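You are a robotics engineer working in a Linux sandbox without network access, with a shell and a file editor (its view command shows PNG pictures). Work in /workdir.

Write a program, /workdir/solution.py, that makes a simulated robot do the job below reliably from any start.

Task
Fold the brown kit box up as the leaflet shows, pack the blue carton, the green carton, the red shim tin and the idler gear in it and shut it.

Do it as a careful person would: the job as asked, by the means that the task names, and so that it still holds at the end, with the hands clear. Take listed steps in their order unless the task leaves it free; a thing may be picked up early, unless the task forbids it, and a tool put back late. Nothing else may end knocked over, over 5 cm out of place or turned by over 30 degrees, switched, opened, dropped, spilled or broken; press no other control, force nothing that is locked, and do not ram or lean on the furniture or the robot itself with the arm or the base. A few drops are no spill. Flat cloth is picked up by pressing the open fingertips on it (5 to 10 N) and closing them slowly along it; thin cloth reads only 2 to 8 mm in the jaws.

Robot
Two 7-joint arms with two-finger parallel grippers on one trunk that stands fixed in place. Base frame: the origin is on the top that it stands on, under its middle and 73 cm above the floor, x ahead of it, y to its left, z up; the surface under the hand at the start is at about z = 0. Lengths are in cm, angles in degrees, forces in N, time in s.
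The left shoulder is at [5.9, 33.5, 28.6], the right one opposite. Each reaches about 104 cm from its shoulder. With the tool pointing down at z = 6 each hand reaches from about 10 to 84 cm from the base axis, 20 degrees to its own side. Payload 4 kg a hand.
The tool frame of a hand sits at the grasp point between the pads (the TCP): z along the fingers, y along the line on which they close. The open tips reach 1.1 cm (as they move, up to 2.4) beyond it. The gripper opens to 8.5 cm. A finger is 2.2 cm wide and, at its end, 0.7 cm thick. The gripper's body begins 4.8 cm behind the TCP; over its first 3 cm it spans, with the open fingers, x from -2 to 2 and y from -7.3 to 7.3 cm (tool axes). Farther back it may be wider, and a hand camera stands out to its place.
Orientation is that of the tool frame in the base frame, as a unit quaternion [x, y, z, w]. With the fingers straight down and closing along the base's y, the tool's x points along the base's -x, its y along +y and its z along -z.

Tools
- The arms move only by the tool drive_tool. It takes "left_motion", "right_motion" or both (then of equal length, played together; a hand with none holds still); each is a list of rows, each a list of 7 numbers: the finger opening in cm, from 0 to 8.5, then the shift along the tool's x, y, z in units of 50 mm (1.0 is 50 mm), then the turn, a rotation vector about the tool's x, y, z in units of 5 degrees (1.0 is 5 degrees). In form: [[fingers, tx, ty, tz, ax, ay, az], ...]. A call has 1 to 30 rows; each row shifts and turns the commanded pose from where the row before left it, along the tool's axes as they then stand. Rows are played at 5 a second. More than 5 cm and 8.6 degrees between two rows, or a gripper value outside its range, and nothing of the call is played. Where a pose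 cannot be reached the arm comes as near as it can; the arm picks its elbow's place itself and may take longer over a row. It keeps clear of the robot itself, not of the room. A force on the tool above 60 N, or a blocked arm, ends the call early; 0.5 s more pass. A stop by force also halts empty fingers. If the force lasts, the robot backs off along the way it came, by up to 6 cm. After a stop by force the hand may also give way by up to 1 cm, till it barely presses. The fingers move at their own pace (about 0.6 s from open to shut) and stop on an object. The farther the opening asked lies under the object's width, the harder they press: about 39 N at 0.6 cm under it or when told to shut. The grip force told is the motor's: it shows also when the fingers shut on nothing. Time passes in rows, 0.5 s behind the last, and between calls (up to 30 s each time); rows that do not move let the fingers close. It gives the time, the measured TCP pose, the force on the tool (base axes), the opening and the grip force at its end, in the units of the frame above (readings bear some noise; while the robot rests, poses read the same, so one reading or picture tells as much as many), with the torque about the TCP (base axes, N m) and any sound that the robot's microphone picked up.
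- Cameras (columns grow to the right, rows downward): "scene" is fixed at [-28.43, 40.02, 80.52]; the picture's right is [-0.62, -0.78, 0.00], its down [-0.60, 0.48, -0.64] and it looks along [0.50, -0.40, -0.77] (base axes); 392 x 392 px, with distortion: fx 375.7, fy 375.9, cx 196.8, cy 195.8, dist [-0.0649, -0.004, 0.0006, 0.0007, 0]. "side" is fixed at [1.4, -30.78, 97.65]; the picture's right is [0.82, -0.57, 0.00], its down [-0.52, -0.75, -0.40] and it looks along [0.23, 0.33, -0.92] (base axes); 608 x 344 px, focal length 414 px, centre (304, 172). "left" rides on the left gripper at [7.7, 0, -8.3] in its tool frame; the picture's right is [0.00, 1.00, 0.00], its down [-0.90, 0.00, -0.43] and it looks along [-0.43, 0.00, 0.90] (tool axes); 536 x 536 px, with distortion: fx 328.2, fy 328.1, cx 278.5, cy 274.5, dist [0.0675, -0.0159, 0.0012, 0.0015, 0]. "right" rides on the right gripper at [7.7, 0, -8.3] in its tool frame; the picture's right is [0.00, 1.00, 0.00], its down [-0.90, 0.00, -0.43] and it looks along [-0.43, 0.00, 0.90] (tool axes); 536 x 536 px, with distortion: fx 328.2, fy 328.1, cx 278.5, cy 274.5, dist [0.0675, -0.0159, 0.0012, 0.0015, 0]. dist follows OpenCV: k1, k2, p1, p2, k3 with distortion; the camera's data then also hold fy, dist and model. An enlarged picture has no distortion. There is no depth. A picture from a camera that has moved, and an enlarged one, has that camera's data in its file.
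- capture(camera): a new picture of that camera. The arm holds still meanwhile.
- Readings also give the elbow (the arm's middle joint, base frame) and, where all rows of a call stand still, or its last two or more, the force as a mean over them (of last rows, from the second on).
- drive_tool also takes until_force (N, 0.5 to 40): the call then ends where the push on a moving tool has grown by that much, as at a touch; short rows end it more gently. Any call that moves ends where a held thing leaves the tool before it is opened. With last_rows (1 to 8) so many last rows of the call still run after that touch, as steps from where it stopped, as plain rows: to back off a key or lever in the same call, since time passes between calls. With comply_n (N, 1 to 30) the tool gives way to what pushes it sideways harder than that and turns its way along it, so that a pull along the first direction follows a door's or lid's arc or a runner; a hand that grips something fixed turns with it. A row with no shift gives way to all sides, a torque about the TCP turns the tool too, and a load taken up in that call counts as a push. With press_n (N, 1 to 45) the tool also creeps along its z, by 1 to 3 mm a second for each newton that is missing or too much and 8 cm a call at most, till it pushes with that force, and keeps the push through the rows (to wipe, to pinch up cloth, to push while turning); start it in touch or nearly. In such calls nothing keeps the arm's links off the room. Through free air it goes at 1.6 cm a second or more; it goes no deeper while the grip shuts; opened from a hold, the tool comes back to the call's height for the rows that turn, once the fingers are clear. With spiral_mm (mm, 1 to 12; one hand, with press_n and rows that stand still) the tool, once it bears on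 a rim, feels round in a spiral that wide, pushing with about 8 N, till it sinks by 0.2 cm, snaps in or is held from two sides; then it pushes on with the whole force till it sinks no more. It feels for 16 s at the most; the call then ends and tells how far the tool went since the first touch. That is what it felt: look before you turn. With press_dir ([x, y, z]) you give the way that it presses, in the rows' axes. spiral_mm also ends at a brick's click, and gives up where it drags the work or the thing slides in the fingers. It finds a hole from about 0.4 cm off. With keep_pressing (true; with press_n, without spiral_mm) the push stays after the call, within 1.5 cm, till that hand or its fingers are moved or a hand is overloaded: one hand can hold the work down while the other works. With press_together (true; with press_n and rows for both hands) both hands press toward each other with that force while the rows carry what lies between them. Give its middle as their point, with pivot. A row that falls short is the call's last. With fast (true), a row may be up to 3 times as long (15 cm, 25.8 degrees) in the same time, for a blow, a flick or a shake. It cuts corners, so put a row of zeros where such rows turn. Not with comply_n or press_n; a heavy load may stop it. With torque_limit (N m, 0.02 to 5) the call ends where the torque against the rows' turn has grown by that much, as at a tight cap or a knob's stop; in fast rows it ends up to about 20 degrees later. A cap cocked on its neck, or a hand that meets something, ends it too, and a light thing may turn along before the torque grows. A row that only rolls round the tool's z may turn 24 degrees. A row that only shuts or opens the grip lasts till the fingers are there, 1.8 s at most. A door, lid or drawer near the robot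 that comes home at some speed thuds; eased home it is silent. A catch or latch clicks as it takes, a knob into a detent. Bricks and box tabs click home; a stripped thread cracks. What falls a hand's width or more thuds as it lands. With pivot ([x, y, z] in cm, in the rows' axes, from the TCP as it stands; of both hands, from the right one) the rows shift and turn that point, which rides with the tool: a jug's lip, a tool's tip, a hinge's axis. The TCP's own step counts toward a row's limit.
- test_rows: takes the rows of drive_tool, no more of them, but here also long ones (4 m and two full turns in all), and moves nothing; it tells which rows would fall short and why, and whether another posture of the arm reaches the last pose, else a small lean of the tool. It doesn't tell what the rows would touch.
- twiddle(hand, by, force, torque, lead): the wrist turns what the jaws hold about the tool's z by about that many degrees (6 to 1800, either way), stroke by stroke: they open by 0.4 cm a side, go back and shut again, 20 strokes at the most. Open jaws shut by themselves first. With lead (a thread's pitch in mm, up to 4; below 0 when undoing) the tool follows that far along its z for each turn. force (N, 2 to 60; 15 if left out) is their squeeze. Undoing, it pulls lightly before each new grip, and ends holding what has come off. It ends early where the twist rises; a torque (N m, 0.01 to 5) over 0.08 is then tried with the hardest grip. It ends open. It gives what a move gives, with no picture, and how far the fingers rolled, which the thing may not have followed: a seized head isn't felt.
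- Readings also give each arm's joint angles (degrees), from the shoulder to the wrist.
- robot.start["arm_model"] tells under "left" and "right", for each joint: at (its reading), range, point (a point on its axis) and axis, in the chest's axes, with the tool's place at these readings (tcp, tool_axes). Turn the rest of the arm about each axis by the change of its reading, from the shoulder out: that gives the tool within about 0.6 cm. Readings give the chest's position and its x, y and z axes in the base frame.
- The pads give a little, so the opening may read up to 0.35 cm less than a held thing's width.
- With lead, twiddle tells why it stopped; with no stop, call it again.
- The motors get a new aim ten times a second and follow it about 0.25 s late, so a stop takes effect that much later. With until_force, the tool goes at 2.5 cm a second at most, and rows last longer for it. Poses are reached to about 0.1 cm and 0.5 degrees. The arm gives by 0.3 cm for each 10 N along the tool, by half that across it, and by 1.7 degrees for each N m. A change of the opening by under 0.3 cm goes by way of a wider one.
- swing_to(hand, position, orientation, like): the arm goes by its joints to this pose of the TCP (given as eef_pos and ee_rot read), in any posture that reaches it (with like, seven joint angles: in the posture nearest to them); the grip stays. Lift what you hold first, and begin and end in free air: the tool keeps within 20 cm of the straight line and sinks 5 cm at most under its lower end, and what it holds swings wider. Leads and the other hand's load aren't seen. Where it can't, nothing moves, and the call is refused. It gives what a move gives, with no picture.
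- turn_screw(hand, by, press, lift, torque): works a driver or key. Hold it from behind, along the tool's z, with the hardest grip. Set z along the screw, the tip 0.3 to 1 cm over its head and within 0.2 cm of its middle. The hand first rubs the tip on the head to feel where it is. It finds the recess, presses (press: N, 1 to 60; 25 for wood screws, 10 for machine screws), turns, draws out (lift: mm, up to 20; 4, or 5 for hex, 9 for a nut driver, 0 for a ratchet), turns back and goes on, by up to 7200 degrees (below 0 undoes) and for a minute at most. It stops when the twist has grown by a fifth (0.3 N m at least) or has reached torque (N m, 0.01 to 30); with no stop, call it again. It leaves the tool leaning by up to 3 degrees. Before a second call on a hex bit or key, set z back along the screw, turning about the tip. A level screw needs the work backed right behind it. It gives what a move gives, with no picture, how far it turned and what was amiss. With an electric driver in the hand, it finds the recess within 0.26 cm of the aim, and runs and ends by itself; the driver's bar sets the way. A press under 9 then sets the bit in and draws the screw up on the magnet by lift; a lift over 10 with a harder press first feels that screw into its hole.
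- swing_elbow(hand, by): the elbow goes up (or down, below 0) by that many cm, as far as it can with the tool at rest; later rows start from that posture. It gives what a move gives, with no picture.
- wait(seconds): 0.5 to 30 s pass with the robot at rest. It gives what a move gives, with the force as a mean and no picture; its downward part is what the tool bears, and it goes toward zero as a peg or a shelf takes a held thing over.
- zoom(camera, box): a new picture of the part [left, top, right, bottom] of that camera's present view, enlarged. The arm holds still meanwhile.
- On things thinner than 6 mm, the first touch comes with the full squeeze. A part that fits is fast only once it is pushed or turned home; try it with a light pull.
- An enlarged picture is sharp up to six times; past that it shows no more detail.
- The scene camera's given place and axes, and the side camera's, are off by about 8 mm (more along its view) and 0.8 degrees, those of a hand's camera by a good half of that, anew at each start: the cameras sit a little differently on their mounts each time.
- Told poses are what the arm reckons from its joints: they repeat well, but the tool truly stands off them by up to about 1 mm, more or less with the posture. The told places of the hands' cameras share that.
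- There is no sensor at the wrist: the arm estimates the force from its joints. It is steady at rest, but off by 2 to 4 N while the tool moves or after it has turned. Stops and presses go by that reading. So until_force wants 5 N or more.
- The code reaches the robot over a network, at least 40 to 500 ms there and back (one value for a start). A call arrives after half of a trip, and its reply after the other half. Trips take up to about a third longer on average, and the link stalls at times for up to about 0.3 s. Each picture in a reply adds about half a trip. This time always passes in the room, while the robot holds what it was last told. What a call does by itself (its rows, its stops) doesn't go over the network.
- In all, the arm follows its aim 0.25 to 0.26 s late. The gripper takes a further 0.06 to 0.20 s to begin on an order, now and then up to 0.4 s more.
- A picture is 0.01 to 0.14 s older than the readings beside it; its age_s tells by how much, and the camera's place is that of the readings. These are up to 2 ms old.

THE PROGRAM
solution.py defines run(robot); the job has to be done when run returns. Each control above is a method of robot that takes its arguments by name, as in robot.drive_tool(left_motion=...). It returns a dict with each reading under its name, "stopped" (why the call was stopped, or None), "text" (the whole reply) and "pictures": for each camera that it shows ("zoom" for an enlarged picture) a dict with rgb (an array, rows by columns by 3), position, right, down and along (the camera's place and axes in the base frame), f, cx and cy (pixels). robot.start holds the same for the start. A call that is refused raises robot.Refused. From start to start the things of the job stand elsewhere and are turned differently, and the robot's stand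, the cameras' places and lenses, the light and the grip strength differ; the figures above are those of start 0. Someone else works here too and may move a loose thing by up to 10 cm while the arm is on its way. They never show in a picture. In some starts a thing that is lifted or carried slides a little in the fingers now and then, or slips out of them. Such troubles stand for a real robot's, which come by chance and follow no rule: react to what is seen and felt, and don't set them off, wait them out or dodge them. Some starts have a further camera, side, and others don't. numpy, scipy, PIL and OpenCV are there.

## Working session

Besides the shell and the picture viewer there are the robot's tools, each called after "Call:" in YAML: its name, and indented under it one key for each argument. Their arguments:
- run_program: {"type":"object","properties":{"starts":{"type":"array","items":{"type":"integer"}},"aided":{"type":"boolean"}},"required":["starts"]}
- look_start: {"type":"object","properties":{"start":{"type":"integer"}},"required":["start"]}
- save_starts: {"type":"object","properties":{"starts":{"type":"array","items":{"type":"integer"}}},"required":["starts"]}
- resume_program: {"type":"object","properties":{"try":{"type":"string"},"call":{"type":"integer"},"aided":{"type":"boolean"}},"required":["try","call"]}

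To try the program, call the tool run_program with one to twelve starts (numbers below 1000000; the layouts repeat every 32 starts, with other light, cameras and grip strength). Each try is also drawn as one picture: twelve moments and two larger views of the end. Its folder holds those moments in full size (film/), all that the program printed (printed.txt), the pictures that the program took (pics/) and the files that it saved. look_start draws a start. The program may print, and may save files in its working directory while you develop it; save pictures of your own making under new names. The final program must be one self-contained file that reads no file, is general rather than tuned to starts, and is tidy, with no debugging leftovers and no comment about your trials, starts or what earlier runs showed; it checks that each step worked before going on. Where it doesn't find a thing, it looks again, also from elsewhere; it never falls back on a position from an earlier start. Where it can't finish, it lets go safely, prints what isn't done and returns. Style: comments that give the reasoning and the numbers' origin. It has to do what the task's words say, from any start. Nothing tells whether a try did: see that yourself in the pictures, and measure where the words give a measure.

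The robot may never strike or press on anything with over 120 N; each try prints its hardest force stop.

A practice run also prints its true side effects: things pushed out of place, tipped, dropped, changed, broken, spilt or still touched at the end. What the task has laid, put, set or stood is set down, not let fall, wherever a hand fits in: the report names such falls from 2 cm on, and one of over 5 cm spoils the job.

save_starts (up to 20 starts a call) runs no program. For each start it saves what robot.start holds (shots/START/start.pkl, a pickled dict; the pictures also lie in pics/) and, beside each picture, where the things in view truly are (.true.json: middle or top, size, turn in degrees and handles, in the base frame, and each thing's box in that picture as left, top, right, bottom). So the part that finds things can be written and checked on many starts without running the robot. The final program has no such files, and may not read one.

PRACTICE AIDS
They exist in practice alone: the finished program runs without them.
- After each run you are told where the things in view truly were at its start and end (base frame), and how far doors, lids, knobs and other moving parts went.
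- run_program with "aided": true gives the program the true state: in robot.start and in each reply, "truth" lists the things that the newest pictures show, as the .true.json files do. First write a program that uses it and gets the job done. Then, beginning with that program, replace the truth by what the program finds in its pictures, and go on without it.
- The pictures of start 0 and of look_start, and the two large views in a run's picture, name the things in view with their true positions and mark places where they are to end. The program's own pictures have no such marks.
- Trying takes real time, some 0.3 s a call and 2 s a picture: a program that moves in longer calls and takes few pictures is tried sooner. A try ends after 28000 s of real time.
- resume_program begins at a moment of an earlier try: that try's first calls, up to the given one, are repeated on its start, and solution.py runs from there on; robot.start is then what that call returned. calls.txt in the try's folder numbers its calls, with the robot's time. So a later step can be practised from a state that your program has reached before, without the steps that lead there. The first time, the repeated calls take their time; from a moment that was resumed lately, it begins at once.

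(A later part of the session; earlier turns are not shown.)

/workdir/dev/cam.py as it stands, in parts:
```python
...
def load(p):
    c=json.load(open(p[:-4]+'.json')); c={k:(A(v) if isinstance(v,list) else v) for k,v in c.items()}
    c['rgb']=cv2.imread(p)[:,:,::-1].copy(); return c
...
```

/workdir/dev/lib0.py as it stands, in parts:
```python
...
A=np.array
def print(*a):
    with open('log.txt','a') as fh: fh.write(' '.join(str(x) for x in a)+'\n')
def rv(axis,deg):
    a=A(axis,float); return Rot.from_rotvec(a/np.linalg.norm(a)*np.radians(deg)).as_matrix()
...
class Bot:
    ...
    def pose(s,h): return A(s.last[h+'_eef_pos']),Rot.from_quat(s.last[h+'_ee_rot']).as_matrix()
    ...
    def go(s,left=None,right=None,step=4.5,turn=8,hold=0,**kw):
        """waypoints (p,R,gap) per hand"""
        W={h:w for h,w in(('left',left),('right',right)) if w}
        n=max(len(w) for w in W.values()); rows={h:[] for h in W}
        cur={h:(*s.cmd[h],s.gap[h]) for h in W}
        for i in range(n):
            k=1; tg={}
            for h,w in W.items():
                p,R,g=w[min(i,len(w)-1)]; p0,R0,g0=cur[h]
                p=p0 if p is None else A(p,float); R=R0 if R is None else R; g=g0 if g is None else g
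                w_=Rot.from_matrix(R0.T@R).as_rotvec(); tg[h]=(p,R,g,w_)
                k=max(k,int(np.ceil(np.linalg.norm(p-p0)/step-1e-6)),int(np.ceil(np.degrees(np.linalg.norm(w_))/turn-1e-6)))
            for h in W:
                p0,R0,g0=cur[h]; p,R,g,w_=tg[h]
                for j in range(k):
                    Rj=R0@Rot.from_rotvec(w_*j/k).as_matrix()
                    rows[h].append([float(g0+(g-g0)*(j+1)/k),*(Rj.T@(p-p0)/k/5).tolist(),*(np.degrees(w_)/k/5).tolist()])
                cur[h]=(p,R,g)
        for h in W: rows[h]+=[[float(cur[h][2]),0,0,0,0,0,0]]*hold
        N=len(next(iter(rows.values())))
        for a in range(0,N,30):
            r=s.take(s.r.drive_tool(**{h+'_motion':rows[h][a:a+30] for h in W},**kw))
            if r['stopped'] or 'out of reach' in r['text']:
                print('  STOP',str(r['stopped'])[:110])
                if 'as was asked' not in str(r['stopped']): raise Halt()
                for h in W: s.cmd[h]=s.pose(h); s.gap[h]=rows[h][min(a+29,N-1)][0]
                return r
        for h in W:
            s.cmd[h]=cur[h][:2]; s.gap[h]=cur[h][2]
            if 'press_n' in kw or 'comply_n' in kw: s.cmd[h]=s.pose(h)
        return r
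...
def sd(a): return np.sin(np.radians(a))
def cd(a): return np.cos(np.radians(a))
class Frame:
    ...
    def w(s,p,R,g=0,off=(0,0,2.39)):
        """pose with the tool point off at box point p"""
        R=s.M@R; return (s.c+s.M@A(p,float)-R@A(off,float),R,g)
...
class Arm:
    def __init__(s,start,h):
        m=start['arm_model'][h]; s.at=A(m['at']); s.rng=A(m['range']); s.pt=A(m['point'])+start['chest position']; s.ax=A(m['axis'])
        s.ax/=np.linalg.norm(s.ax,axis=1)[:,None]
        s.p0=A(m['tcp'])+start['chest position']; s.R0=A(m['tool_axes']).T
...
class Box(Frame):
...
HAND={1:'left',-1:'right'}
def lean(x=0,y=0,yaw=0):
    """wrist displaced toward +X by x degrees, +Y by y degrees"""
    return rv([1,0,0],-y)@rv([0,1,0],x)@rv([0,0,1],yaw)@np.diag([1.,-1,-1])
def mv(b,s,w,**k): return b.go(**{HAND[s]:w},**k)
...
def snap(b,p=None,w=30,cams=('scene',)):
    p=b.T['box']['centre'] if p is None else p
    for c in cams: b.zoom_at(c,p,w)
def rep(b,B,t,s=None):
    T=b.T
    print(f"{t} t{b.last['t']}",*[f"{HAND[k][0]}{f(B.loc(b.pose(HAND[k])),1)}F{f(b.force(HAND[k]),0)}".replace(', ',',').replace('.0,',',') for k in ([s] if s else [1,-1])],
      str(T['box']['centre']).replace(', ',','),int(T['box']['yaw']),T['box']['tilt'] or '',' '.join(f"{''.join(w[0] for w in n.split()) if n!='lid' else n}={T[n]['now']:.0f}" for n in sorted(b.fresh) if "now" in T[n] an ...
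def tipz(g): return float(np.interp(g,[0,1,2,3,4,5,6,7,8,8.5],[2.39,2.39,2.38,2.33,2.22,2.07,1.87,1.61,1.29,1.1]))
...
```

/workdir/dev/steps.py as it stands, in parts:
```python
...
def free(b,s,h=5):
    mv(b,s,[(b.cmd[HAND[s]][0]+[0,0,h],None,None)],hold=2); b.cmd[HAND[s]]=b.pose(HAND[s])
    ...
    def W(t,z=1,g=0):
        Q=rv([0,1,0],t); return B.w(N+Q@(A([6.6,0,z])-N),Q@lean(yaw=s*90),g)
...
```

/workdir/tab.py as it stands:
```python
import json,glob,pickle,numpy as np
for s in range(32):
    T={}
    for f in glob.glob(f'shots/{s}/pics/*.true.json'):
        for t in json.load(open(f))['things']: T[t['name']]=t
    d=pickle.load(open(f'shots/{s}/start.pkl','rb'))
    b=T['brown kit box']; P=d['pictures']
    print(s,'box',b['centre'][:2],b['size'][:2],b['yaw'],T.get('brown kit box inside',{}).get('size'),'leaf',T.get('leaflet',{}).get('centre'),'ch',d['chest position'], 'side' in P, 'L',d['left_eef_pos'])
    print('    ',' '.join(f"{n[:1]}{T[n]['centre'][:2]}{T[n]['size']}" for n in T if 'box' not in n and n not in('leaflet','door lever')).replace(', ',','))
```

View /workdir/runs/030_start31/film.png

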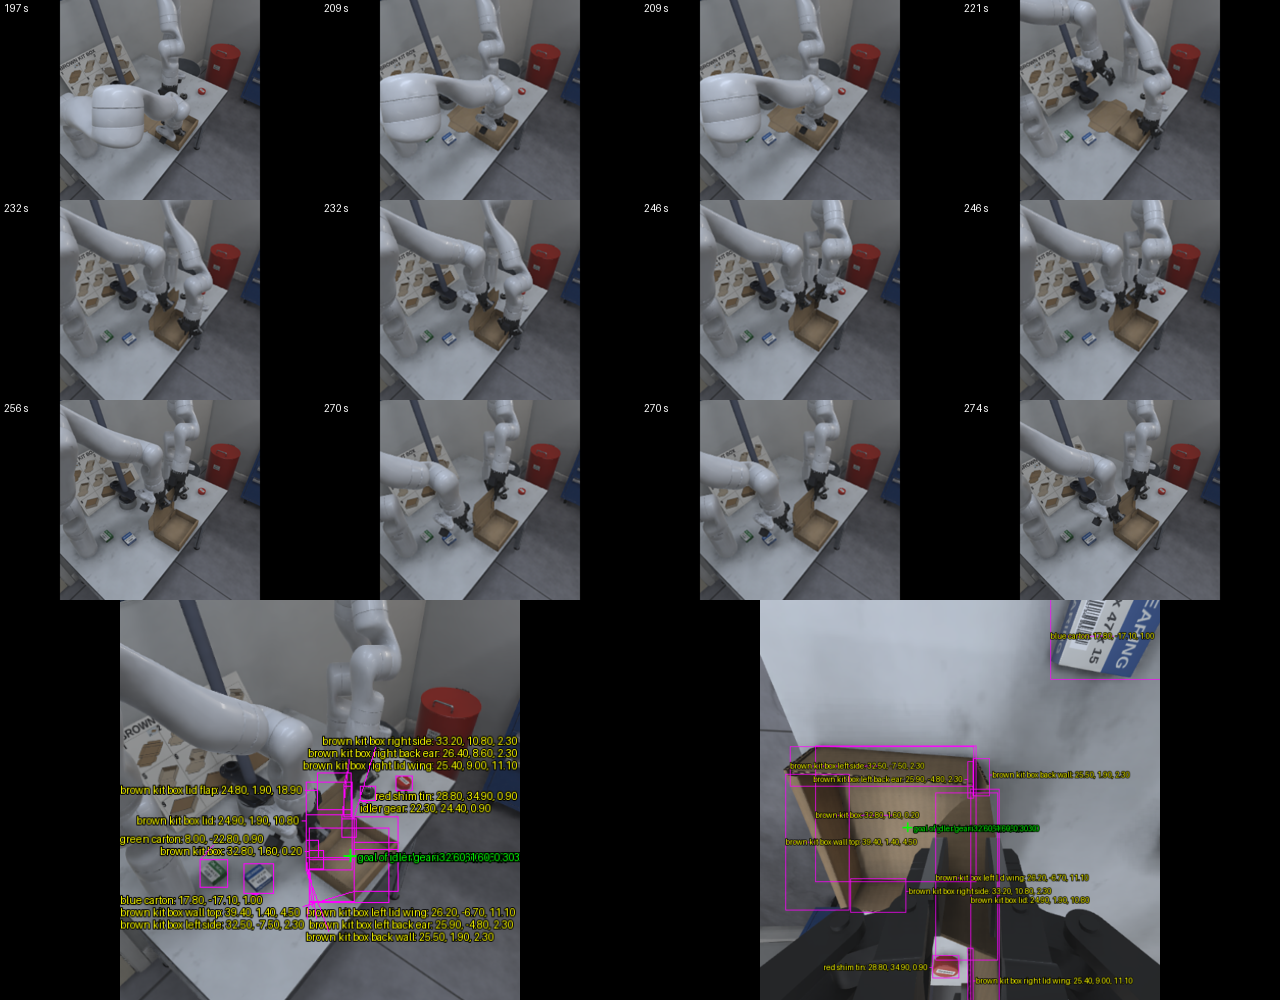

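```bash
cd /workdir; ls pics shots/31 shots/31/pics; python3 tab.py | head -40; python3 -c "
import json
d=json.load(open('shots/31/pics/000_scene.true.json')) if __import__('os').path.exists('shots/31/pics/000_scene.true.json') else None
for t in (d if isinstance(d,list) else d.get('things',d)): print(json.dumps(t)[:330])
"
```

```text
pics:

shots/31:
pics
start.pkl

shots/31/pics:
000_left.json
000_left.png
000_left.true.json
000_right.json
000_right.png
000_right.true.json
000_scene.json
000_scene.png
000_scene.true.json
000_side.json
000_side.png
000_side.true.json
0 box [15.1, -2.5] [18.3, 13.8] -106.0 [15.6, 10.1] leaf [53.7, -2.6, 13.3] ch [-0.01, -0.01, 28.59] True L [51.69, 16.62, 23.4]
     b[5.7,23.5][5.0,5.0,2.0] g[17.5,19.4][5.2,4.4,1.8] r[20.4,-21.4][4.8,4.8,1.8] i[30.2,-24.5][4.1,4.1,1.7]
1 box [23.2, 0.2] [18.3, 13.8] 83.0 [15.6, 10.1] leaf None ch [-0.01, -0.01, 28.58] True L [44.53, 11.52, 23.3]
     b[32.2,-21.8][5.0,5.0,2.0] g[21.0,-35.4][5.2,4.4,1.8] r[32.6,23.2][4.8,4.8,1.8] i[24.2,24.5][4.1,4.1,1.7]
2 box [22.3, 0.8] [18.3, 13.8] 56.0 [15.6, 10.1] leaf None ch [0.02, 0.0, 28.57] True L [49.79, 21.89, 23.92]
     b[3.8,-17.4][5.0,5.0,2.0] g[30.6,-24.2][5.2,4.4,1.8] r[26.6,31.8][4.8,4.8,1.8] i[32.9,23.0][4.1,4.1,1.7]
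3 box [16.4, 1.2] [18.3, 13.8] -88.0 [15.6, 10.1] leaf [53.4, 1.8, 13.3] ch [-0.01, -0.01, 28.57] True L [42.08, 18.62, 32.18]
     b[17.6,28.1][5.0,5.0,2.0] g[32.5,18.8][5.2,4.4,1.8] r[17.3,-27.6][4.8,4.8,1.8] i[23.3,-14.8][4.1,4.1,1.7]
4 box [17.2, 3.5] [18.3, 13.8] 54.0 [15.6, 10.1] leaf None ch [-0.0, 0.0, 28.58] True L [48.44, 24.77, 31.0]
     b[8.2,-19.6][5.0,5.0,2.0] g[21.2,-26.9][5.2,4.4,1.8] r[16.2,24.9][4.8,4.8,1.8] i[32.0,32.4][4.1,4.1,1.7]
5 box [21.7, 2.9] [18.3, 13.8] 85.0 [15.6, 10.1] leaf None ch [-0.01, -0.01, 28.57] True L [49.34, 22.68, 24.92]
     b[26.4,-20.5][5.0,5.0,2.0] g[20.2,-34.4][5.2,4.4,1.8] r[29.9,25.8][4.8,4.8,1.8] i[18.6,24.3][4.1,4.1,1.7]
6 box [21.3, 6.9] [18.3, 13.8] 117.0 [15.6, 10.1] leaf None ch [0.01, -0.01, 28.58] True L [48.57, 39.74, 24.19]
     b[26.3,-24.2][5.0,5.0,2.0] g[16.2,-19.1][5.2,4.4,1.8] r[19.0,40.1][4.8,4.8,1.8] i[16.2,24.0][4.1,4.1,1.7]
7 box [19.3, -0.8] [18.3, 13.8] 87.0 [15.6, 10.1] leaf None ch [0.0, 0.0, 28.58] True L [44.02, 13.31, 25.41]
     b[35.2,-20.1][5.0,5.0,2.0] g[23.6,-30.5][5.2,4.4,1.8] r[29.3,23.1][4.8,4.8,1.8] i[19.9,20.2][4.1,4.1,1.7]
8 box [21.9, 2.2] [18.3, 13.8] 111.0 [15.6, 10.1] leaf None ch [0.02, -0.01, 28.6] True L [48.14, 25.22, 29.7]
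     b[18.3,-19.4][5.0,5.0,2.0] g[27.8,-21.5][5.2,4.4,1.8] r[16.4,31.6][4.8,4.8,1.8] i[13.5,21.3][4.1,4.1,1.7]
9 box [25.7, 3.5] [18.3, 13.8] 103.0 [15.6, 10.1] leaf None ch [0.01, 0.01, 28.59] True L [39.76, 23.17, 29.07]
     b[36.7,-13.2][5.0,5.0,2.0] g[26.5,-24.9][5.2,4.4,1.8] r[25.1,35.2][4.8,4.8,1.8] i[21.2,21.8][4.1,4.1,1.7]
10 box [24.1, 2.4] [18.3, 13.8] 88.0 [15.6, 10.1] leaf None ch [0.01, -0.0, 28.58] True L [43.1, 16.07, 28.25]
     b[30.8,-18.4][5.0,5.0,2.0] g[11.0,-22.6][5.2,4.4,1.8] r[33.1,19.8][4.8,4.8,1.8] i[24.4,21.4][4.1,4.1,1.7]
11 box [25.6, 2.9] [18.3, 13.8] 82.0 [15.6, 10.1] leaf None ch [-0.01, 0.01, 28.58] True L [50.45, 20.14, 27.9]
     b[30.6,-28.5][5.0,5.0,2.0] g[9.3,-15.0][5.2,4.4,1.8] r[27.8,22.2][4.8,4.8,1.8] i[0.2,20.5][4.1,4.1,1.7]
12 box [21.7, -7.4] [18.3, 13.8] 119.0 [15.6, 10.1] leaf None ch [-0.0, -0.01, 28.59] True L [44.56, 11.13, 26.73]
     b[35.3,-24.2][5.0,5.0,2.0] g[22.9,-30.9][5.2,4.4,1.8] r[21.6,17.3][4.8,4.8,1.8] i[16.3,26.4][4.1,4.1,1.7]
13 box [24.2, 5.0] [18.3, 13.8] 109.0 [15.6, 10.1] leaf None ch [-0.02, -0.01, 28.58] True L [47.7, 26.07, 26.85]
     b[28.7,-22.1][5.0,5.0,2.0] g[11.2,-19.0][5.2,4.4,1.8] r[31.6,29.0][4.8,4.8,1.8] i[23.5,24.6][4.1,4.1,1.7]
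14 box [20.9, 4.0] [18.3, 13.8] 92.0 [15.6, 10.1] leaf None ch [0.01, -0.0, 28.58] True L [41.46, 19.94, 28.3]
     b[26.3,-18.2][5.0,5.0,2.0] g[18.5,-27.6][5.2,4.4,1.8] r[35.7,21.9][4.8,4.8,1.8] i[27.1,23.0][4.1,4.1,1.7]
15 box [21.8, 3.6] [18.3, 13.8] 98.0 [15.6, 10.1] leaf None ch [-0.0, -0.0, 28.57] True L [49.83, 41.28, 32.27]
     b[0.0,-18.7][5.0,5.0,2.0] g[18.8,-15.9][5.2,4.4,1.8] r[27.6,26.1][4.8,4.8,1.8] i[15.2,35.5][4.1,4.1,1.7]
16 box [21.2, -3.4] [18.3, 13.8] 92.0 [15.6, 10.1] leaf None ch [-0.01, 0.0, 28.57] True L [44.99, 9.34, 31.15]
     b[28.7,-37.3][5.0,5.0,2.0] g[0.4,-21.8][5.2,4.4,1.8] r[3.5,22.0][4.8,4.8,1.8] i[14.3,16.0][4.1,4.1,1.7]
17 box [14.5, 6.6] [18.3, 13.8] -93.0 [15.6, 10.1] leaf [53.2, 5.7, 13.3] ch [0.01, 0.0, 28.6] True L [51.01, 43.06, 32.47]
     b[25.3,24.0][5.0,5.0,2.0] g[16.6,31.6][5.2,4.4,1.8] r[19.0,-23.0][4.8,4.8,1.8] i[27.3,-15.6][4.1,4.1,1.7]
18 box [18.1, 2.9] [18.3, 13.8] 103.0 [15.6, 10.1] leaf None ch [0.0, 0.01, 28.58] True L [46.61, 27.97, 23.73]
     b[26.0,-28.5][5.0,5.0,2.0] g[18.4,-20.0][5.2,4.4,1.8] r[19.7,28.6][4.8,4.8,1.8] i[34.7,26.7][4.1,4.1,1.7]
19 box [20.6, -1.6] [18.3, 13.8] 58.0 [15.6, 10.1] leaf None ch [0.0, -0.01, 28.56] True L [41.61, 19.41, 33.14]
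     b[34.4,-22.8][5.0,5.0,2.0] g[9.2,-23.5][5.2,4.4,1.8] r[22.4,35.3][4.8,4.8,1.8] i[21.1,22.9][4.1,4.1,1.7]
{"name": "brown kit box", "centre": [25.8, 4.0, 0.2], "size": [18.3, 13.8, 0.3], "yaw": 92.0, "tilt": 0, "foot_top_z": [0.0, 0.3], "box": [171, 206, 251, 273]}
{"name": "blue carton", "centre": [17.8, -17.1, 1.0], "size": [5.0, 5.0, 2.0], "yaw": 82.0, "tilt": 0, "foot_top_z": [0.0, 2.0], "box": [121, 258, 150, 287]}
{"name": "brown kit box inside", "top": [25.6, 4.0, 0.3], "size": [15.6, 10.1], "yaw": 92.0}
{"name": "green carton", "centre": [8.0, -22.8, 0.9], "size": [5.2, 4.4, 1.8], "yaw": -4.0, "tilt": 0, "foot_top_z": [0.0, 1.8], "box": [78, 254, 105, 281]}
{"name": "red shim tin", "centre": [28.8, 34.9, 0.9], "size": [4.8, 4.8, 1.8], "yaw": 161.0, "tilt": 0, "foot_top_z": [0.0, 1.8], "box": [270, 172, 286, 186]}
{"name": "idler gear", "centre": [22.3, 24.4, 0.9], "size": [4.1, 4.1, 1.7], "yaw": -35.0, "tilt": 0, "foot_top_z": [0.0, 1.7], "box": [235, 184, 249, 196]}
{"name": "brown kit box left front ear", "centre": [35.5, -6.9, 0.2], "handles": [[37.5, -5.9, 0.2]], "moves": "turns", "axis": [0.04, -1.0, 0.0], "pivot": [32.8, -7.1, 0.2], "now": -0.0, "shut_open": [90.0, 0.0], "box": [204, 273, 231, 294]}
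{"name": "brown kit box wall top", "centre": [37.3, 4.5, 0.2], "moves": "turns", "axis": [0.04, -1.0, 0.0], "pivot": [37.0, 4.5, 0.2], "now": -0.0, "shut_open": [90.0, 0.0], "box": [230, 235, 266, 283]}
{"name": "brown kit box front wall", "centre": [34.9, 4.4, 0.2], "moves": "turns", "axis": [0.04, -1.0, 0.0], "pivot": [32.7, 4.3, 0.2], "now": -0.0, "shut_open": [90.0, 0.0], "box": [215, 227, 265, 283]}
{"name": "brown kit box inner wall", "centre": [39.8, 4.6, 0.2], "handles": [[41.1, 4.6, 0.2]], "moves": "turns", "axis": [0.04, -1.0, 0.0], "pivot": [37.7, 4.5, 0.2], "now": -0.0, "shut_open": [90.0, 0.0], "box": [232, 236, 279, 291]}
{"name": "brown kit box left side", "centre": [26.2, -7.3, 0.2], "moves": "turns", "axis": [-1.0, -0.04, 0.0], "pivot": [26.1, -5.1, 0.2], "now": 0.0, "shut_open": [90.0, 0.0], "box": [161, 247, 214, 285]}
{"name": "brown kit box right front ear", "centre": [34.6, 15.7, 0.2], "handles": [[36.7, 15.3, 0.2]], "moves": "turns", "axis": [0.04, -1.0, 0.0], "pivot": [31.9, 15.7, 0.2], "now": -0.0, "shut_open": [90.0, 0.0], "box": [251, 218, 274, 235]}
{"name": "brown kit box left back ear", "centre": [17.2, -7.6, 0.2], "handles": [[15.4, -6.8, 0.2]], "moves": "turns", "axis": [-0.04, 1.0, 0.0], "pivot": [19.6, -7.6, 0.2], "now": 0.0, "shut_open": [90.0, 0.0], "box": [150, 240, 171, 257]}
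{"name": "brown kit box back wall", "centre": [16.7, 3.7, 0.2], "moves": "turns", "axis": [-0.04, 1.0, 0.0], "pivot": [18.9, 3.8, 0.2], "now": -0.0, "shut_open": [90.0, 0.0], "box": [158, 200, 209, 247]}
{"name": "brown kit box right side", "centre": [25.4, 15.4, 0.2], "moves": "turns", "axis": [1.0, 0.04, 0.0], "pivot": [25.4, 13.2, 0.2], "now": 0.0, "shut_open": [90.0, 0.0], "box": [211, 204, 258, 227]}
{"name": "brown kit box right back ear", "centre": [16.4, 15.0, 0.2], "handles": [[14.6, 14.5, 0.2]], "moves": "turns", "axis": [-0.04, 1.0, 0.0], "pivot": [18.8, 15.2, 0.2], "now": 0.0, "shut_open": [90.0, 0.0], "box": [198, 193, 215, 206]}
```

```bash
cd /workdir; python3 - <<'E'
s=open('dev/lib0.py').read()
s=s.replace("rows={h:[] for h in W}\n","rows={h:[] for h in W}; own=[]\n")
s=s.replace("            for h in W:\n                p0,R0,g0=cur[h]; p,R,g,w_=tg[h]\n","            own+=[i]*k\n            for h in W:\n                p0,R0,g0=cur[h]; p,R,g,w_=tg[h]\n")
s=s.replace("                if 'as was asked' not in","""                if 'left the tool' in str(r['stopped']):
                    import re
                    j=min(a+int(re.search(r'row (\\d+)',r['stopped']).group(1))-1,N-1); i=own[min(j,len(own)-1)]
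                    for h in('left','right'): s.cmd[h]=s.pose(h)
                    for h in W: s.gap[h]=rows[h][j][0]
                    return s.go(**{h:w[min(i,len(w)-1):] for h,w in W.items()},step=step,turn=turn,hold=hold,**kw)
                if 'as was asked' not in""")
open('dev/lib0.py','w').write(s)
E
cat > dev/e10.py <<'E'
def flap(b,B,s,x0=-7.3,zh=17.25):
    C=A([x0,0,zh]); R=lean(y=s*30,yaw=s*90)
    def T(a,g,r=1.3):
        Q=rv([0,1,0],a); return B.w(C+Q@[0,0,r],Q@R,g)
    mv(b,s,[T(0,3,6),T(0,3)]); mv(b,s,[T(0,0)],hold=2); rep(b,B,f"pinch {b.last[HAND[s]+'_finger_gap']}")
    for L in ((8,16,24),(32,40,48,56),(64,72,80,88)):
        mv(b,s,[T(a,0) for a in L]); rep(b,B,L[-1]); print(b.last[HAND[s]+'_moment'],b.last[HAND[s]+'_joint angles'])
    mv(b,s,[T(80,1.2),T(60,1.2),T(42,1.2),T(40,1.2,5.5)]); rep(b,B,'rel')
    R2=lean(x=-30,yaw=s*90)
    def D(a,g,r=2.1,up=0): return B.w(C+[r*sd(a)-.15*cd(a),0,r*cd(a)+.15*sd(a)+up],R2,g,(0,s*g/2,tipz(g)))
    mv(b,s,[D(40,3,up=3.5)]); mv(b,s,[D(a,3) for a in(40,55,70,85,100,112)],step=1); rep(b,B,'fork')
    mv(b,s,[D(115,2.3)],hold=3); rep(b,B,f"diag {b.last[HAND[s]+'_finger_gap']}"); snap(b,B.c+[-5,0,12],30)
def main(b):
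    B=Box(b); B.c=A([32.9,1.4,0]); B.M=rv([0,0,1],2); s=-1
    b.gap['left']=0
    C=A([-7.3,s*8.7,12.5]); R=lean(y=s*14,yaw=s*90)
    def S(x,y,back=.5): g=max(x+back,0); return B.w(C+[x,s*y,0],R,g,(-1.1,s*g/2,tipz(g)))
    mv(b,s,[S(1.8,-2),S(1.3,-2.5),S(.9,-2.7)],step=1); rep(b,B,'push160')
    mv(b,s,[S(0,-2.8,0)],hold=5); rep(b,B,f"squeeze {b.last[HAND[s]+'_finger_gap']}")
    L=lean(y=14,yaw=90)
    mv(b,1,[B.w([-5.8,8,12.5],L,4.5),B.w([-5.5,9,12.5],L,5.5),B.w([-5.5,15,14],L,5.5),B.w([-5.5,15,24],L,3)]); rep(b,B,'left off')
    flap(b,B,1)
E
cat dev/lib0.py dev/steps.py dev/e10.py > solution.py
```

```text
(no output)
```

Call:
resume_program:
  try: "030_start31"
  call: 163
  aided: true

```text
start 31: the program ran to its end; ended at 297 s after 15 calls; force stops 0; side effects: none; picture: runs/031_start31/film.png
truly, at the start (base frame, cm): brown kit box middle [25.8, 4.0, 0.2], turned 92.0 degrees; blue carton middle [17.8, -17.1, 1.0], turned 82.0 degrees; brown kit box inside top [25.6, 4.0, 0.3], turned 92.0 degrees; green carton middle [8.0, -22.8, 0.9], turned -4.0 degrees; red shim tin middle [28.8, 34.9, 0.9], turned 161.0 degrees; idler gear middle [22.3, 24.4, 0.9], turned -35.0 degrees; brown kit box left front ear middle [35.5, -6.9, 0.2], turned to -0.0 degrees (shut 90.0, open 0.0); brown kit box wall top middle [37.3, 4.5, 0.2], turned to -0.0 degrees (shut 90.0, open 0.0); brown kit box front wall middle [34.9, 4.4, 0.2], turned to -0.0 degrees (shut 90.0, open 0.0); brown kit box inner wall middle [39.8, 4.6, 0.2], turned to -0.0 degrees (shut 90.0, open 0.0); brown kit box left side middle [26.2, -7.3, 0.2], turned to 0.0 degrees (shut 90.0, open 0.0); brown kit box right front ear middle [34.6, 15.7, 0.2], turned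 to -0.0 degrees (shut 90.0, open 0.0); brown kit box left back ear middle [17.2, -7.6, 0.2], turned to 0.0 degrees (shut 90.0, open 0.0); brown kit box back wall middle [16.7, 3.7, 0.2], turned to -0.0 degrees (shut 90.0, open 0.0); brown kit box right side middle [25.4, 15.4, 0.2], turned to 0.0 degrees (shut 90.0, open 0.0); brown kit box right back ear middle [16.4, 15.0, 0.2], turned to 0.0 degrees (shut 90.0, open 0.0)
truly, at the end (base frame, cm): brown kit box middle [40.9, 4.5, 0.2], turned 82.0 degrees; blue carton middle [17.8, -17.1, 1.0], turned 82.0 degrees; brown kit box inside top [40.7, 4.5, 0.3], turned 82.0 degrees; green carton middle [8.0, -22.8, 0.9], turned -4.0 degrees; red shim tin middle [28.8, 34.9, 0.9], turned 161.0 degrees; idler gear middle [22.3, 24.4, 0.9], turned -35.0 degrees; brown kit box left lid wing middle [25.2, -2.9, 8.2], turned to 55.3 degrees (shut 90.0, open 0.0); brown kit box lid flap middle [19.9, 7.6, 12.4], turned to 1.4 degrees (shut 90.0, open 0.0); brown kit box lid middle [25.9, 6.7, 7.1], turned to 2.0 degrees (shut 90.0, open 0.0); brown kit box left back ear middle [33.3, -1.1, 2.3], turned to 86.9 degrees (shut 90.0, open 0.0); brown kit box right lid wing middle [28.0, 14.8, 8.4], turned to 103.6 degrees (shut 90.0, open 0.0); brown kit box back wall middle [32.4, 5.8, 1.5], turned to 38.9 degrees (shut 90.0, open 0.0); brown kit box left side middle [39.6, -4.5, 2.3], turned to 90.6 degrees (shut 90.0, open 0.0); brown kit box right back ear middle [35.3, 12.2, 2.3], turned to 87.6 degrees (shut 90.0, open 0.0); brown kit box wall top middle [47.4, 3.5, 4.5], turned to 81.1 degrees (shut 90.0, open 0.0); brown kit box right side middle [42.2, 13.6, 2.3], turned to 88.7 degrees (shut 90.0, open 0.0)
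truly, parts that move: brown kit box left front ear turns from 90 (shut) to 0 (open) degrees: -0 at the start, -0 to -0 on the way, -0 at the end; brown kit box wall top turns from 90 (shut) to 0 (open) degrees: -0 at the start, -0 to 81.4 on the way, 81.1 at the end; brown kit box front wall turns from 90 (shut) to 0 (open) degrees: -0 at the start, -0 to 90.4 on the way, 89.4 at the end; brown kit box inner wall turns from 90 (shut) to 0 (open) degrees: -0 at the start, -0 to 99.3 on the way, 97.8 at the end; brown kit box left side turns from 90 (shut) to 0 (open) degrees: 0 at the start, 0 to 90.6 on the way, 90.6 at the end; brown kit box right front ear turns from 90 (shut) to 0 (open) degrees: -0 at the start, -0 to -0 on the way, -0 at the end; brown kit box left back ear turns from 90 (shut) to 0 (open) degrees: 0 at the start, 0 to 163.4 on the way, 86.9 at the end; brown kit box back wall turns from 90 (shut) to 0 (open) degrees: -0 at the start, -0 to 83.3 on the way, 38.9 at the end
```

```bash
cd /workdir; ./lg; ./vw 1 600
```

```text
/workdir/runs/031_start31
23:00:56
push160 t274.8 l[-7.6,8.5,12.0]F[0,24,0.0] r[-7.2,-8.3,12.1]F[1,-25,9.0] [33.0,2.5,0.2] 89  bw=74 lbe=89 llw=96 ls=91 lid=15 rbe=88 rlw=172 rs=89 wt=81
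squeeze 0.0 t276.6 l[-7.6,8.5,12.0]F[-0,25,2.0] r[-7.5,-8.2,12.0]F[1,-24,6.0] [33.0,2.8,0.2] 91  llw=101
  STOP stopped in row 5 (right hand): the held thing left the tool; the commanded pose is now the measured one
left off t279.4 l[-5.5,15,24.0]F[-1,4,-3.0] r[-7.3,-6.9,12.3]F[2,2,2.0] [40.9,4.5,0.2] 82  bw=39 iw=98 lbe=87 llw=55 lid=2 rlw=104
pinch 0.0 t282.8 l[-7.3,-0.1,18.5]F[-0,5,-2.0] r[-7.3,-6.9,12.3]F[2,2,2.0] [40.9,4.5,0.2] 82  
24 t283.9 l[-6.8,-0.1,18.5]F[0,2,-1.0] r[-7.3,-6.9,12.3]F[1,2,1.0] [40.9,4.5,0.2] 82  
[-0.36, -0.13, -0.1] [34.6, 19.0, 11.8, 119.7, -48.6, 60.6, -89.4]
56 t285.5 l[-6.2,-0,17.9]F[-1,3,-2.0] r[-7.3,-6.9,12.3]F[1,2,2.0] [40.9,4.5,0.2] 82  
[-0.5, -0.13, 0.07] [24.6, 42.3, 10.0, 102.8, -49.3, 88.5, -95.5]
88 t286.9 l[-6,-0,17.2]F[1,-1,-0.0] r[-7.3,-6.9,12.3]F[1,2,2.0] [40.9,4.5,0.2] 82  
[-0.38, -0.18, -0.23] [17.4, 64.4, 2.2, 90.7, -50.9, 106.0, -106.8]
rel t289.0 l[-3.8,-0,21.4]F[-1,2,-2.0] r[-7.3,-6.9,12.3]F[-0,2,2.0] [40.9,4.5,0.2] 82  
fork t295.2 l[-6.6,-0,15.7]F[-1,2,-2.0] r[-7.3,-6.9,12.3]F[-0,1,2.0] [40.9,4.5,0.2] 82  
diag 2.27 t296.6 l[-6.4,-0,15.9]F[-2,3,-2.0] r[-7.3,-6.9,12.3]F[-0,1,1.0] [40.9,4.5,0.2] 82  
178 296.8 s zoom
```

```bash
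cd /workdir; python3 - <<'E'
import pickle
d=pickle.load(open('shots/31/start.pkl','rb')); print(d['arm_model']['left']['range'], d['arm_model']['left']['point'])
s=open('dev/e10.py').read()
a=s.index("    C=A([-7.3,s*8.7"); e=s.index("    L=lean(y=14")
s=s[:a]+"    crush(b,B,s)\n"+s[e:]
s='''def crush(b,B,s,x0=-7.3,z=12.5):
    C=A([x0,s*8.7,z])
    def S(a,g,o,r=2.2):
        R=rv([0,0,1],s*o)@lean(y=s*6,yaw=s*90)
        return B.w(C+[r*sd(a)-.15*cd(a),s*(r*cd(a)+.15*sd(a)),0],R,g,(-1.1,s*g/2,tipz(g)))
    mv(b,s,[S(25,3.8,45,5.5),S(45,3.8,45)],step=2); mv(b,s,[S(70,3.8,45),S(90,3.8,45)],step=1); rep(b,B,'push90')
    mv(b,s,[S(110,3.1,35),S(130,2.4,25),S(150,1.6,15,2.4)],step=1); rep(b,B,'push150')
    mv(b,s,[S(165,.6,4,2.6),S(175,0,0,2.6)],hold=5); rep(b,B,f"squeeze {b.last[HAND[s]+'_finger_gap']}"); print(b.last[HAND[s]+'_joint angles'])
'''+s
open('dev/e10.py','w').write(s)
E
cat dev/lib0.py dev/steps.py dev/e10.py > solution.py
```

```text
[[-175.0, 175.0], [-126.0, 126.0], [-175.0, 175.0], [2.0, 145.0], [-175.0, 175.0], [-117.0, 117.0], [-175.0, 175.0]] [[6.0, 33.0, -12.83], [6.25, 33.48, 0.0], [14.41, 29.88, 19.07], [22.54, 25.18, 37.91], [41.07, 34.49, 35.77], [50.37, 39.47, 34.8], [50.39, 39.46, 18.06]]
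```

Call:
resume_program:
  try: "030_start31"
  call: 161
  aided: true

```text
start 31: the program ran to its end; ended at 299 s after 18 calls; force stops 0; side effects: kit box lid is still touched; kit box flap is still touched; kit box left dust is still touched; picture: runs/032_start31/film.png
truly, at the start (base frame, cm): brown kit box middle [25.8, 4.0, 0.2], turned 92.0 degrees; blue carton middle [17.8, -17.1, 1.0], turned 82.0 degrees; brown kit box inside top [25.6, 4.0, 0.3], turned 92.0 degrees; green carton middle [8.0, -22.8, 0.9], turned -4.0 degrees; red shim tin middle [28.8, 34.9, 0.9], turned 161.0 degrees; idler gear middle [22.3, 24.4, 0.9], turned -35.0 degrees; brown kit box left front ear middle [35.5, -6.9, 0.2], turned to -0.0 degrees (shut 90.0, open 0.0); brown kit box wall top middle [37.3, 4.5, 0.2], turned to -0.0 degrees (shut 90.0, open 0.0); brown kit box front wall middle [34.9, 4.4, 0.2], turned to -0.0 degrees (shut 90.0, open 0.0); brown kit box inner wall middle [39.8, 4.6, 0.2], turned to -0.0 degrees (shut 90.0, open 0.0); brown kit box left side middle [26.2, -7.3, 0.2], turned to 0.0 degrees (shut 90.0, open 0.0); brown kit box right front ear middle [34.6, 15.7, 0.2], turned to -0.0 degrees (shut 90.0, open 0.0); brown kit box left back ear middle [17.2, -7.6, 0.2], turned to 0.0 degrees (shut 90.0, open 0.0); brown kit box back wall middle [16.7, 3.7, 0.2], turned to -0.0 degrees (shut 90.0, open 0.0); brown kit box right side middle [25.4, 15.4, 0.2], turned to 0.0 degrees (shut 90.0, open 0.0); brown kit box right back ear middle [16.4, 15.0, 0.2], turned to 0.0 degrees (shut 90.0, open 0.0)
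truly, at the end (base frame, cm): brown kit box middle [35.0, 2.1, 0.2], turned 94.0 degrees; blue carton middle [17.8, -17.1, 1.0], turned 82.0 degrees; brown kit box inside top [34.8, 2.1, 0.3], turned 94.0 degrees; green carton middle [8.0, -22.8, 0.9], turned -4.0 degrees; red shim tin middle [28.8, 34.9, 0.9], turned 161.0 degrees; idler gear middle [22.3, 24.4, 0.9], turned -35.0 degrees; brown kit box lid flap middle [25.6, 1.5, 18.1], turned to -0.9 degrees (shut 90.0, open 0.0); brown kit box left lid wing middle [26.2, -5.6, 10.3], turned to 172.0 degrees (shut 90.0, open 0.0); brown kit box lid middle [25.6, 1.5, 10.0], turned to 37.6 degrees (shut 90.0, open 0.0); brown kit box right lid wing middle [26.6, 9.9, 10.3], turned to 103.4 degrees (shut 90.0, open 0.0); brown kit box left back ear middle [28.7, -5.0, 2.3], turned to 87.4 degrees (shut 90.0, open 0.0); brown kit box back wall middle [26.8, 1.6, 1.9], turned to 53.0 degrees (shut 90.0, open 0.0); brown kit box left side middle [35.6, -7.0, 2.3], turned to 90.6 degrees (shut 90.0, open 0.0); brown kit box right back ear middle [27.9, 8.4, 2.3], turned to 87.6 degrees (shut 90.0, open 0.0); brown kit box wall top middle [41.6, 2.5, 4.5], turned to 81.1 degrees (shut 90.0, open 0.0); brown kit box right side middle [34.4, 11.3, 2.3], turned to 88.6 degrees (shut 90.0, open 0.0)
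truly, parts that move: brown kit box left front ear turns from 90 (shut) to 0 (open) degrees: -0 at the start, -0 to -0 on the way, -0 at the end; brown kit box wall top turns from 90 (shut) to 0 (open) degrees: -0 at the start, -0 to 81.4 on the way, 81.1 at the end; brown kit box front wall turns from 90 (shut) to 0 (open) degrees: -0 at the start, -0 to 90.4 on the way, 89.4 at the end; brown kit box inner wall turns from 90 (shut) to 0 (open) degrees: -0 at the start, -0 to 99.3 on the way, 97.8 at the end; brown kit box left side turns from 90 (shut) to 0 (open) degrees: 0 at the start, 0 to 90.6 on the way, 90.6 at the end; brown kit box right front ear turns from 90 (shut) to 0 (open) degrees: -0 at the start, -0 to -0 on the way, -0 at the end; brown kit box left back ear turns from 90 (shut) to 0 (open) degrees: 0 at the start, 0 to 163.4 on the way, 87.4 at the end; brown kit box back wall turns from 90 (shut) to 0 (open) degrees: -0 at the start, -0 to 83.3 on the way, 53 at the end
```

```bash
cd /workdir; ./lg; ./vw 1 600
```

```text
/workdir/runs/032_start31
23:04:44
push90 t273.1 l[-7.3,6.9,12.1]F[0,8,-2.0] r[-7.2,-8.4,12.3]F[-1,-5,1.0] [33.0,1.3,0.2] 92  bw=80 lbe=89 llw=88 ls=91 lid=9 lf=5 rbe=89 rlw=172 rs=89 wt=81
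push150 t274.9 l[-7.3,7.1,12.1]F[1,9,-2.0] r[-7.1,-7.8,12.4]F[-1,-8,3.0] [33.1,1.5,0.2] 92  llw=145 lf=0
squeeze 0.77 t277.0 l[-7.2,7.1,12.1]F[1,11,-2.0] r[-7,-7.6,12.4]F[-1,-8,1.0] [33.3,1.6,0.2] 93  llw=168 lf=-3
[-3.8, 34.6, -74.5, 123.7, -137.4, -48.3, -3.8]
left off t279.2 l[-5.5,15,24.0]F[-1,3,-2.0] r[-7,-7.2,12.5]F[2,1,2.0] [33.5,2.0,0.2] 92 1 iw=98 lf=-1 rlw=104
pinch 0.32 t282.5 l[-7.3,-0,18.5]F[0,3,-1.0] r[-7,-7.2,12.5]F[2,1,2.0] [33.5,2.0,0.2] 92 1 lf=1
24 t284.2 l[-6.8,-0,18.4]F[-2,4,0.0] r[-6.9,-7.3,12.4]F[1,1,-1.0] [33.6,1.9,0.2] 92  llw=169 lf=17
[-0.58, -0.68, 0.03] [36.8, 18.6, 14.4, 120.3, -49.3, 60.5, -88.3]
56 t285.8 l[-6.7,-0.1,18.8]F[-10,5,18.0] r[-6.8,-7.3,12.3]F[8,1,-2.0] [33.9,1.8,0.1] 91  lf=19
[-0.44, -0.73, 0.01] [26.4, 41.1, 12.2, 103.5, -49.8, 89.8, -94.5]
88 t287.1 l[-6.6,-0.1,18.5]F[-11,0,28.0] r[-7,-7.4,11.7]F[5,3,-15.0] [34.3,1.9,0.2] 93  bw=58 llw=165 lid=34
[-0.2, -0.52, -0.04] [17.5, 63.3, 1.6, 91.6, -51.0, 106.7, -106.4]
  STOP stopped in row 5 (left hand): the held thing left the tool; the commanded pose is now the measured one
  STOP stopped in row 3 (left hand): the held thing left the tool; the commanded pose is now the measured one
rel t291.1 l[-3.8,0.1,21.5]F[1,2,-0.0] r[-7,-7.4,11.7]F[2,0,4.0] [34.9,2.0,0.2] 93  bw=54 llw=172 lid=37 lf=7
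fork t297.4 l[-6.4,-0.1,15.9]F[1,1,1.0] r[-7.1,-7.4,11.6]F[-2,0,4.0] [34.9,2.0,0.2] 93  bw=52 lbe=87 lid=39 lf=5
diag 2.42 t298.8 l[-6.3,-0,15.9]F[-1,2,0.0] r[-7,-7.4,11.7]F[1,1,3.0] [35.0,2.1,0.2] 94  lf=-1
179 299.0 s zoom
```

```bash
cd /workdir; ls runs/032_start31/film; python3 - <<'E'
from PIL import Image
import glob
F=sorted(glob.glob('/workdir/runs/032_start31/film/*.png'))
ims=[Image.open(x) for x in F]; print(ims[0].size)
W,H=ims[0].size
sel=[ims[i].crop((int(W*.35),int(H*.25),int(W*.9),int(H*.8))).resize((440,440),Image.LANCZOS) for i in (4,5,6,7,8)]+[Image.open(glob.glob('/workdir/runs/032_start31/pics/*zoom.png')[0]).resize((440,440))]
M=Image.new('RGB',(1320,880))
for i,m in enumerate(sel): M.paste(m,(i%3*440,i//3*440))
M.save('/workdir/v/a.png')
E
```

```text
00_197s.png
01_209s.png
02_221s.png
03_221s.png
04_232s.png
05_246s.png
06_259s.png
07_275s.png
08_290s.png
09_290s.png
10_299s.png
11_299s.png
(640, 400)
```

View /workdir/v/a.png

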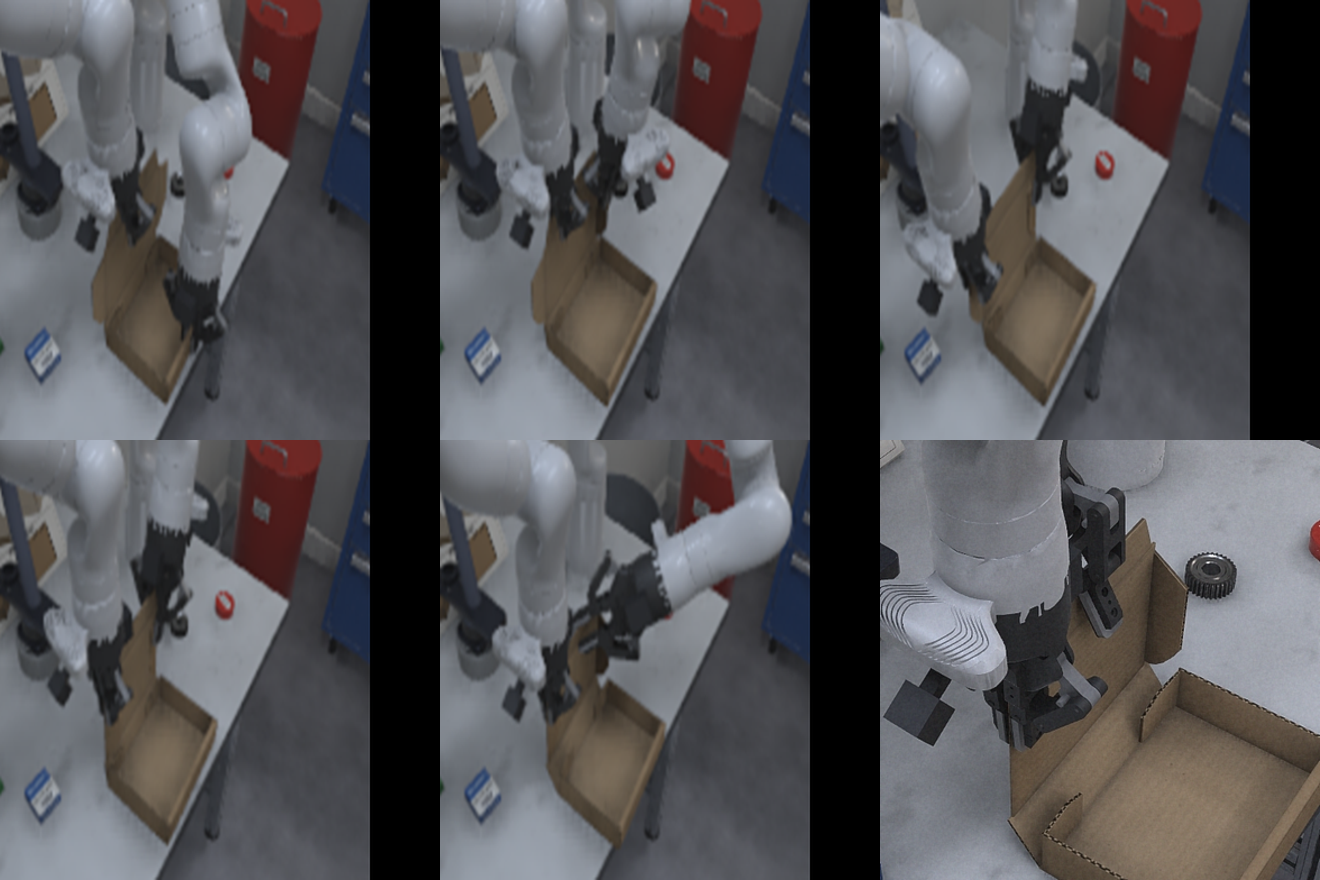

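```bash
cd /workdir; tail -19 runs/032_start31/calls.txt | tr '\n' ';'; sed -n '1,/^def flap/p' dev/e10.py | head -n -1 >> dev/steps.py
cat > dev/e11.py <<'E'
def main(b):
    B=Box(b); B.c=A([32.9,1.4,0]); B.M=rv([0,0,1],2); s=1
    b.gap['left']=0; b.gap['right']=0
    L=lean(y=-s*6,yaw=-s*90); H=lean(y=-s*20,yaw=-s*90)
    mv(b,-s,[B.w([-5.8,-s*8.3,12.5],L,4.5),B.w([-5.5,-s*9,12.5],L,5.5),B.w([-5.5,-s*13,13],L,5.5),B.w([6.6,-s*10,12],H,5),B.w([6.6,-s*4,8],H,5),B.w([6.6,-s*4,1.8],H,5)])
    mv(b,-s,[(None,None,0)],hold=2); rep(b,B,f"wall {b.last[HAND[-s]+'_finger_gap']}")
    C=A([-7.3,0,17.25]); R=lean(y=s*30,yaw=s*90)
    def T(a,g,r=1.3):
        Q=rv([0,1,0],a); return B.w(C+Q@[0,0,r],Q@R,g)
    for L in ((8,16,24),(32,40,48,56),(64,72,80,88,96)):
        mv(b,s,[T(a,0) for a in L]); rep(b,B,L[-1]); print(b.last[HAND[s]+'_moment'],b.last[HAND[s]+'_joint angles'])
    mv(b,s,[T(96,0)],hold=10)
    def U(psi,g,r=1.3,a=45):
        Q=rv([0,1,0],a+psi-90); return B.w(A([-6.9-17.1*cd(psi),0,.15+17.1*sd(psi)])+Q@[0,0,r],Q@lean(y=s*30*(psi-40)/50,yaw=s*90),g)
    mv(b,s,[T(70,0),T(45,0)]+[U(p,0) for p in (80,70,60,50,42)]); rep(b,B,'back')
    mv(b,s,[U(42,3),U(42,3,6)],hold=2); rep(b,B,'rel'); snap(b,B.c+[-5,0,8],40)
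    mv(b,-s,[(None,None,3)],hold=2); free(b,-s,7); rep(b,B,'free')
E
cat dev/lib0.py dev/steps.py dev/e11.py > solution.py; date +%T
```

```text
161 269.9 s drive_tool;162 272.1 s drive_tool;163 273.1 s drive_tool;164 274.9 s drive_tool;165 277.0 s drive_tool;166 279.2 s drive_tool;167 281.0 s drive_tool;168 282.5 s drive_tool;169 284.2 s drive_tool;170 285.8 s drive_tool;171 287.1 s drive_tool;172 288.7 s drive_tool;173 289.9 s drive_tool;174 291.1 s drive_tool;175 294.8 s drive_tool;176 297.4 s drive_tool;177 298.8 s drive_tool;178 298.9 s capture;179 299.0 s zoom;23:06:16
```

Call:
resume_program:
  try: "032_start31"
  call: 168
  aided: true

```text
start 31: the program ran to its end; ended at 303 s after 12 calls; force stops 0; side effects: none; picture: runs/033_start31/film.png
truly, at the start (base frame, cm): brown kit box middle [25.8, 4.0, 0.2], turned 92.0 degrees; blue carton middle [17.8, -17.1, 1.0], turned 82.0 degrees; brown kit box inside top [25.6, 4.0, 0.3], turned 92.0 degrees; green carton middle [8.0, -22.8, 0.9], turned -4.0 degrees; red shim tin middle [28.8, 34.9, 0.9], turned 161.0 degrees; idler gear middle [22.3, 24.4, 0.9], turned -35.0 degrees; brown kit box left front ear middle [35.5, -6.9, 0.2], turned to -0.0 degrees (shut 90.0, open 0.0); brown kit box wall top middle [37.3, 4.5, 0.2], turned to -0.0 degrees (shut 90.0, open 0.0); brown kit box front wall middle [34.9, 4.4, 0.2], turned to -0.0 degrees (shut 90.0, open 0.0); brown kit box inner wall middle [39.8, 4.6, 0.2], turned to -0.0 degrees (shut 90.0, open 0.0); brown kit box left side middle [26.2, -7.3, 0.2], turned to 0.0 degrees (shut 90.0, open 0.0); brown kit box right front ear middle [34.6, 15.7, 0.2], turned to -0.0 degrees (shut 90.0, open 0.0); brown kit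 box left back ear middle [17.2, -7.6, 0.2], turned to 0.0 degrees (shut 90.0, open 0.0); brown kit box back wall middle [16.7, 3.7, 0.2], turned to -0.0 degrees (shut 90.0, open 0.0); brown kit box right side middle [25.4, 15.4, 0.2], turned to 0.0 degrees (shut 90.0, open 0.0); brown kit box right back ear middle [16.4, 15.0, 0.2], turned to 0.0 degrees (shut 90.0, open 0.0)
truly, at the end (base frame, cm): brown kit box middle [32.8, 1.9, 0.2], turned 92.0 degrees; blue carton middle [17.8, -17.1, 1.0], turned 82.0 degrees; brown kit box inside top [32.7, 1.9, 0.3], turned 92.0 degrees; green carton middle [8.0, -22.8, 0.9], turned -4.0 degrees; red shim tin middle [28.8, 34.9, 0.9], turned 161.0 degrees; idler gear middle [22.3, 24.4, 0.9], turned -35.0 degrees; brown kit box lid flap middle [12.9, 1.1, 13.0], turned to 44.7 degrees (shut 90.0, open 0.0); brown kit box wall top middle [39.4, 2.1, 4.5], turned to 81.0 degrees (shut 90.0, open 0.0); brown kit box left front ear middle [39.7, -4.3, 2.3], turned to 89.6 degrees (shut 90.0, open 0.0); brown kit box inner wall middle [39.1, 2.1, 2.4], turned to 97.9 degrees (shut 90.0, open 0.0); brown kit box front wall middle [39.8, 2.2, 2.3], turned to 89.4 degrees (shut 90.0, open 0.0); brown kit box left side middle [33.2, -7.2, 2.3], turned to 90.6 degrees (shut 90.0, open 0.0); brown kit box lid middle [17.8, 1.3, 7.1], turned to 0.5 degrees (shut 90.0, open 0.0); brown kit box right front ear middle [39.2, 8.6, 2.4], turned to 89.5 degrees (shut 90.0, open 0.0); brown kit box left lid wing middle [19.0, -7.1, 8.5], turned to 99.1 degrees (shut 90.0, open 0.0); brown kit box right lid wing middle [18.3, 9.6, 8.5], turned to 103.5 degrees (shut 90.0, open 0.0)
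truly, parts that move: brown kit box left front ear turns from 90 (shut) to 0 (open) degrees: -0 at the start, -0 to 89.6 on the way, 89.6 at the end; brown kit box wall top turns from 90 (shut) to 0 (open) degrees: -0 at the start, -0 to 81.2 on the way, 81 at the end; brown kit box front wall turns from 90 (shut) to 0 (open) degrees: -0 at the start, -0 to 89.9 on the way, 89.4 at the end; brown kit box inner wall turns from 90 (shut) to 0 (open) degrees: -0 at the start, -0 to 99.4 on the way, 97.9 at the end; brown kit box left side turns from 90 (shut) to 0 (open) degrees: 0 at the start, 0 to 90.6 on the way, 90.6 at the end; brown kit box right front ear turns from 90 (shut) to 0 (open) degrees: -0 at the start, -0 to 89.6 on the way, 89.5 at the end; brown kit box left back ear turns from 90 (shut) to 0 (open) degrees: 0 at the start, 0 to 89.1 on the way, 86.8 at the end; brown kit box back wall turns from 90 (shut) to 0 (open) degrees: -0 at the start, -0 to 80.5 on the way, 79.3 at the end
```

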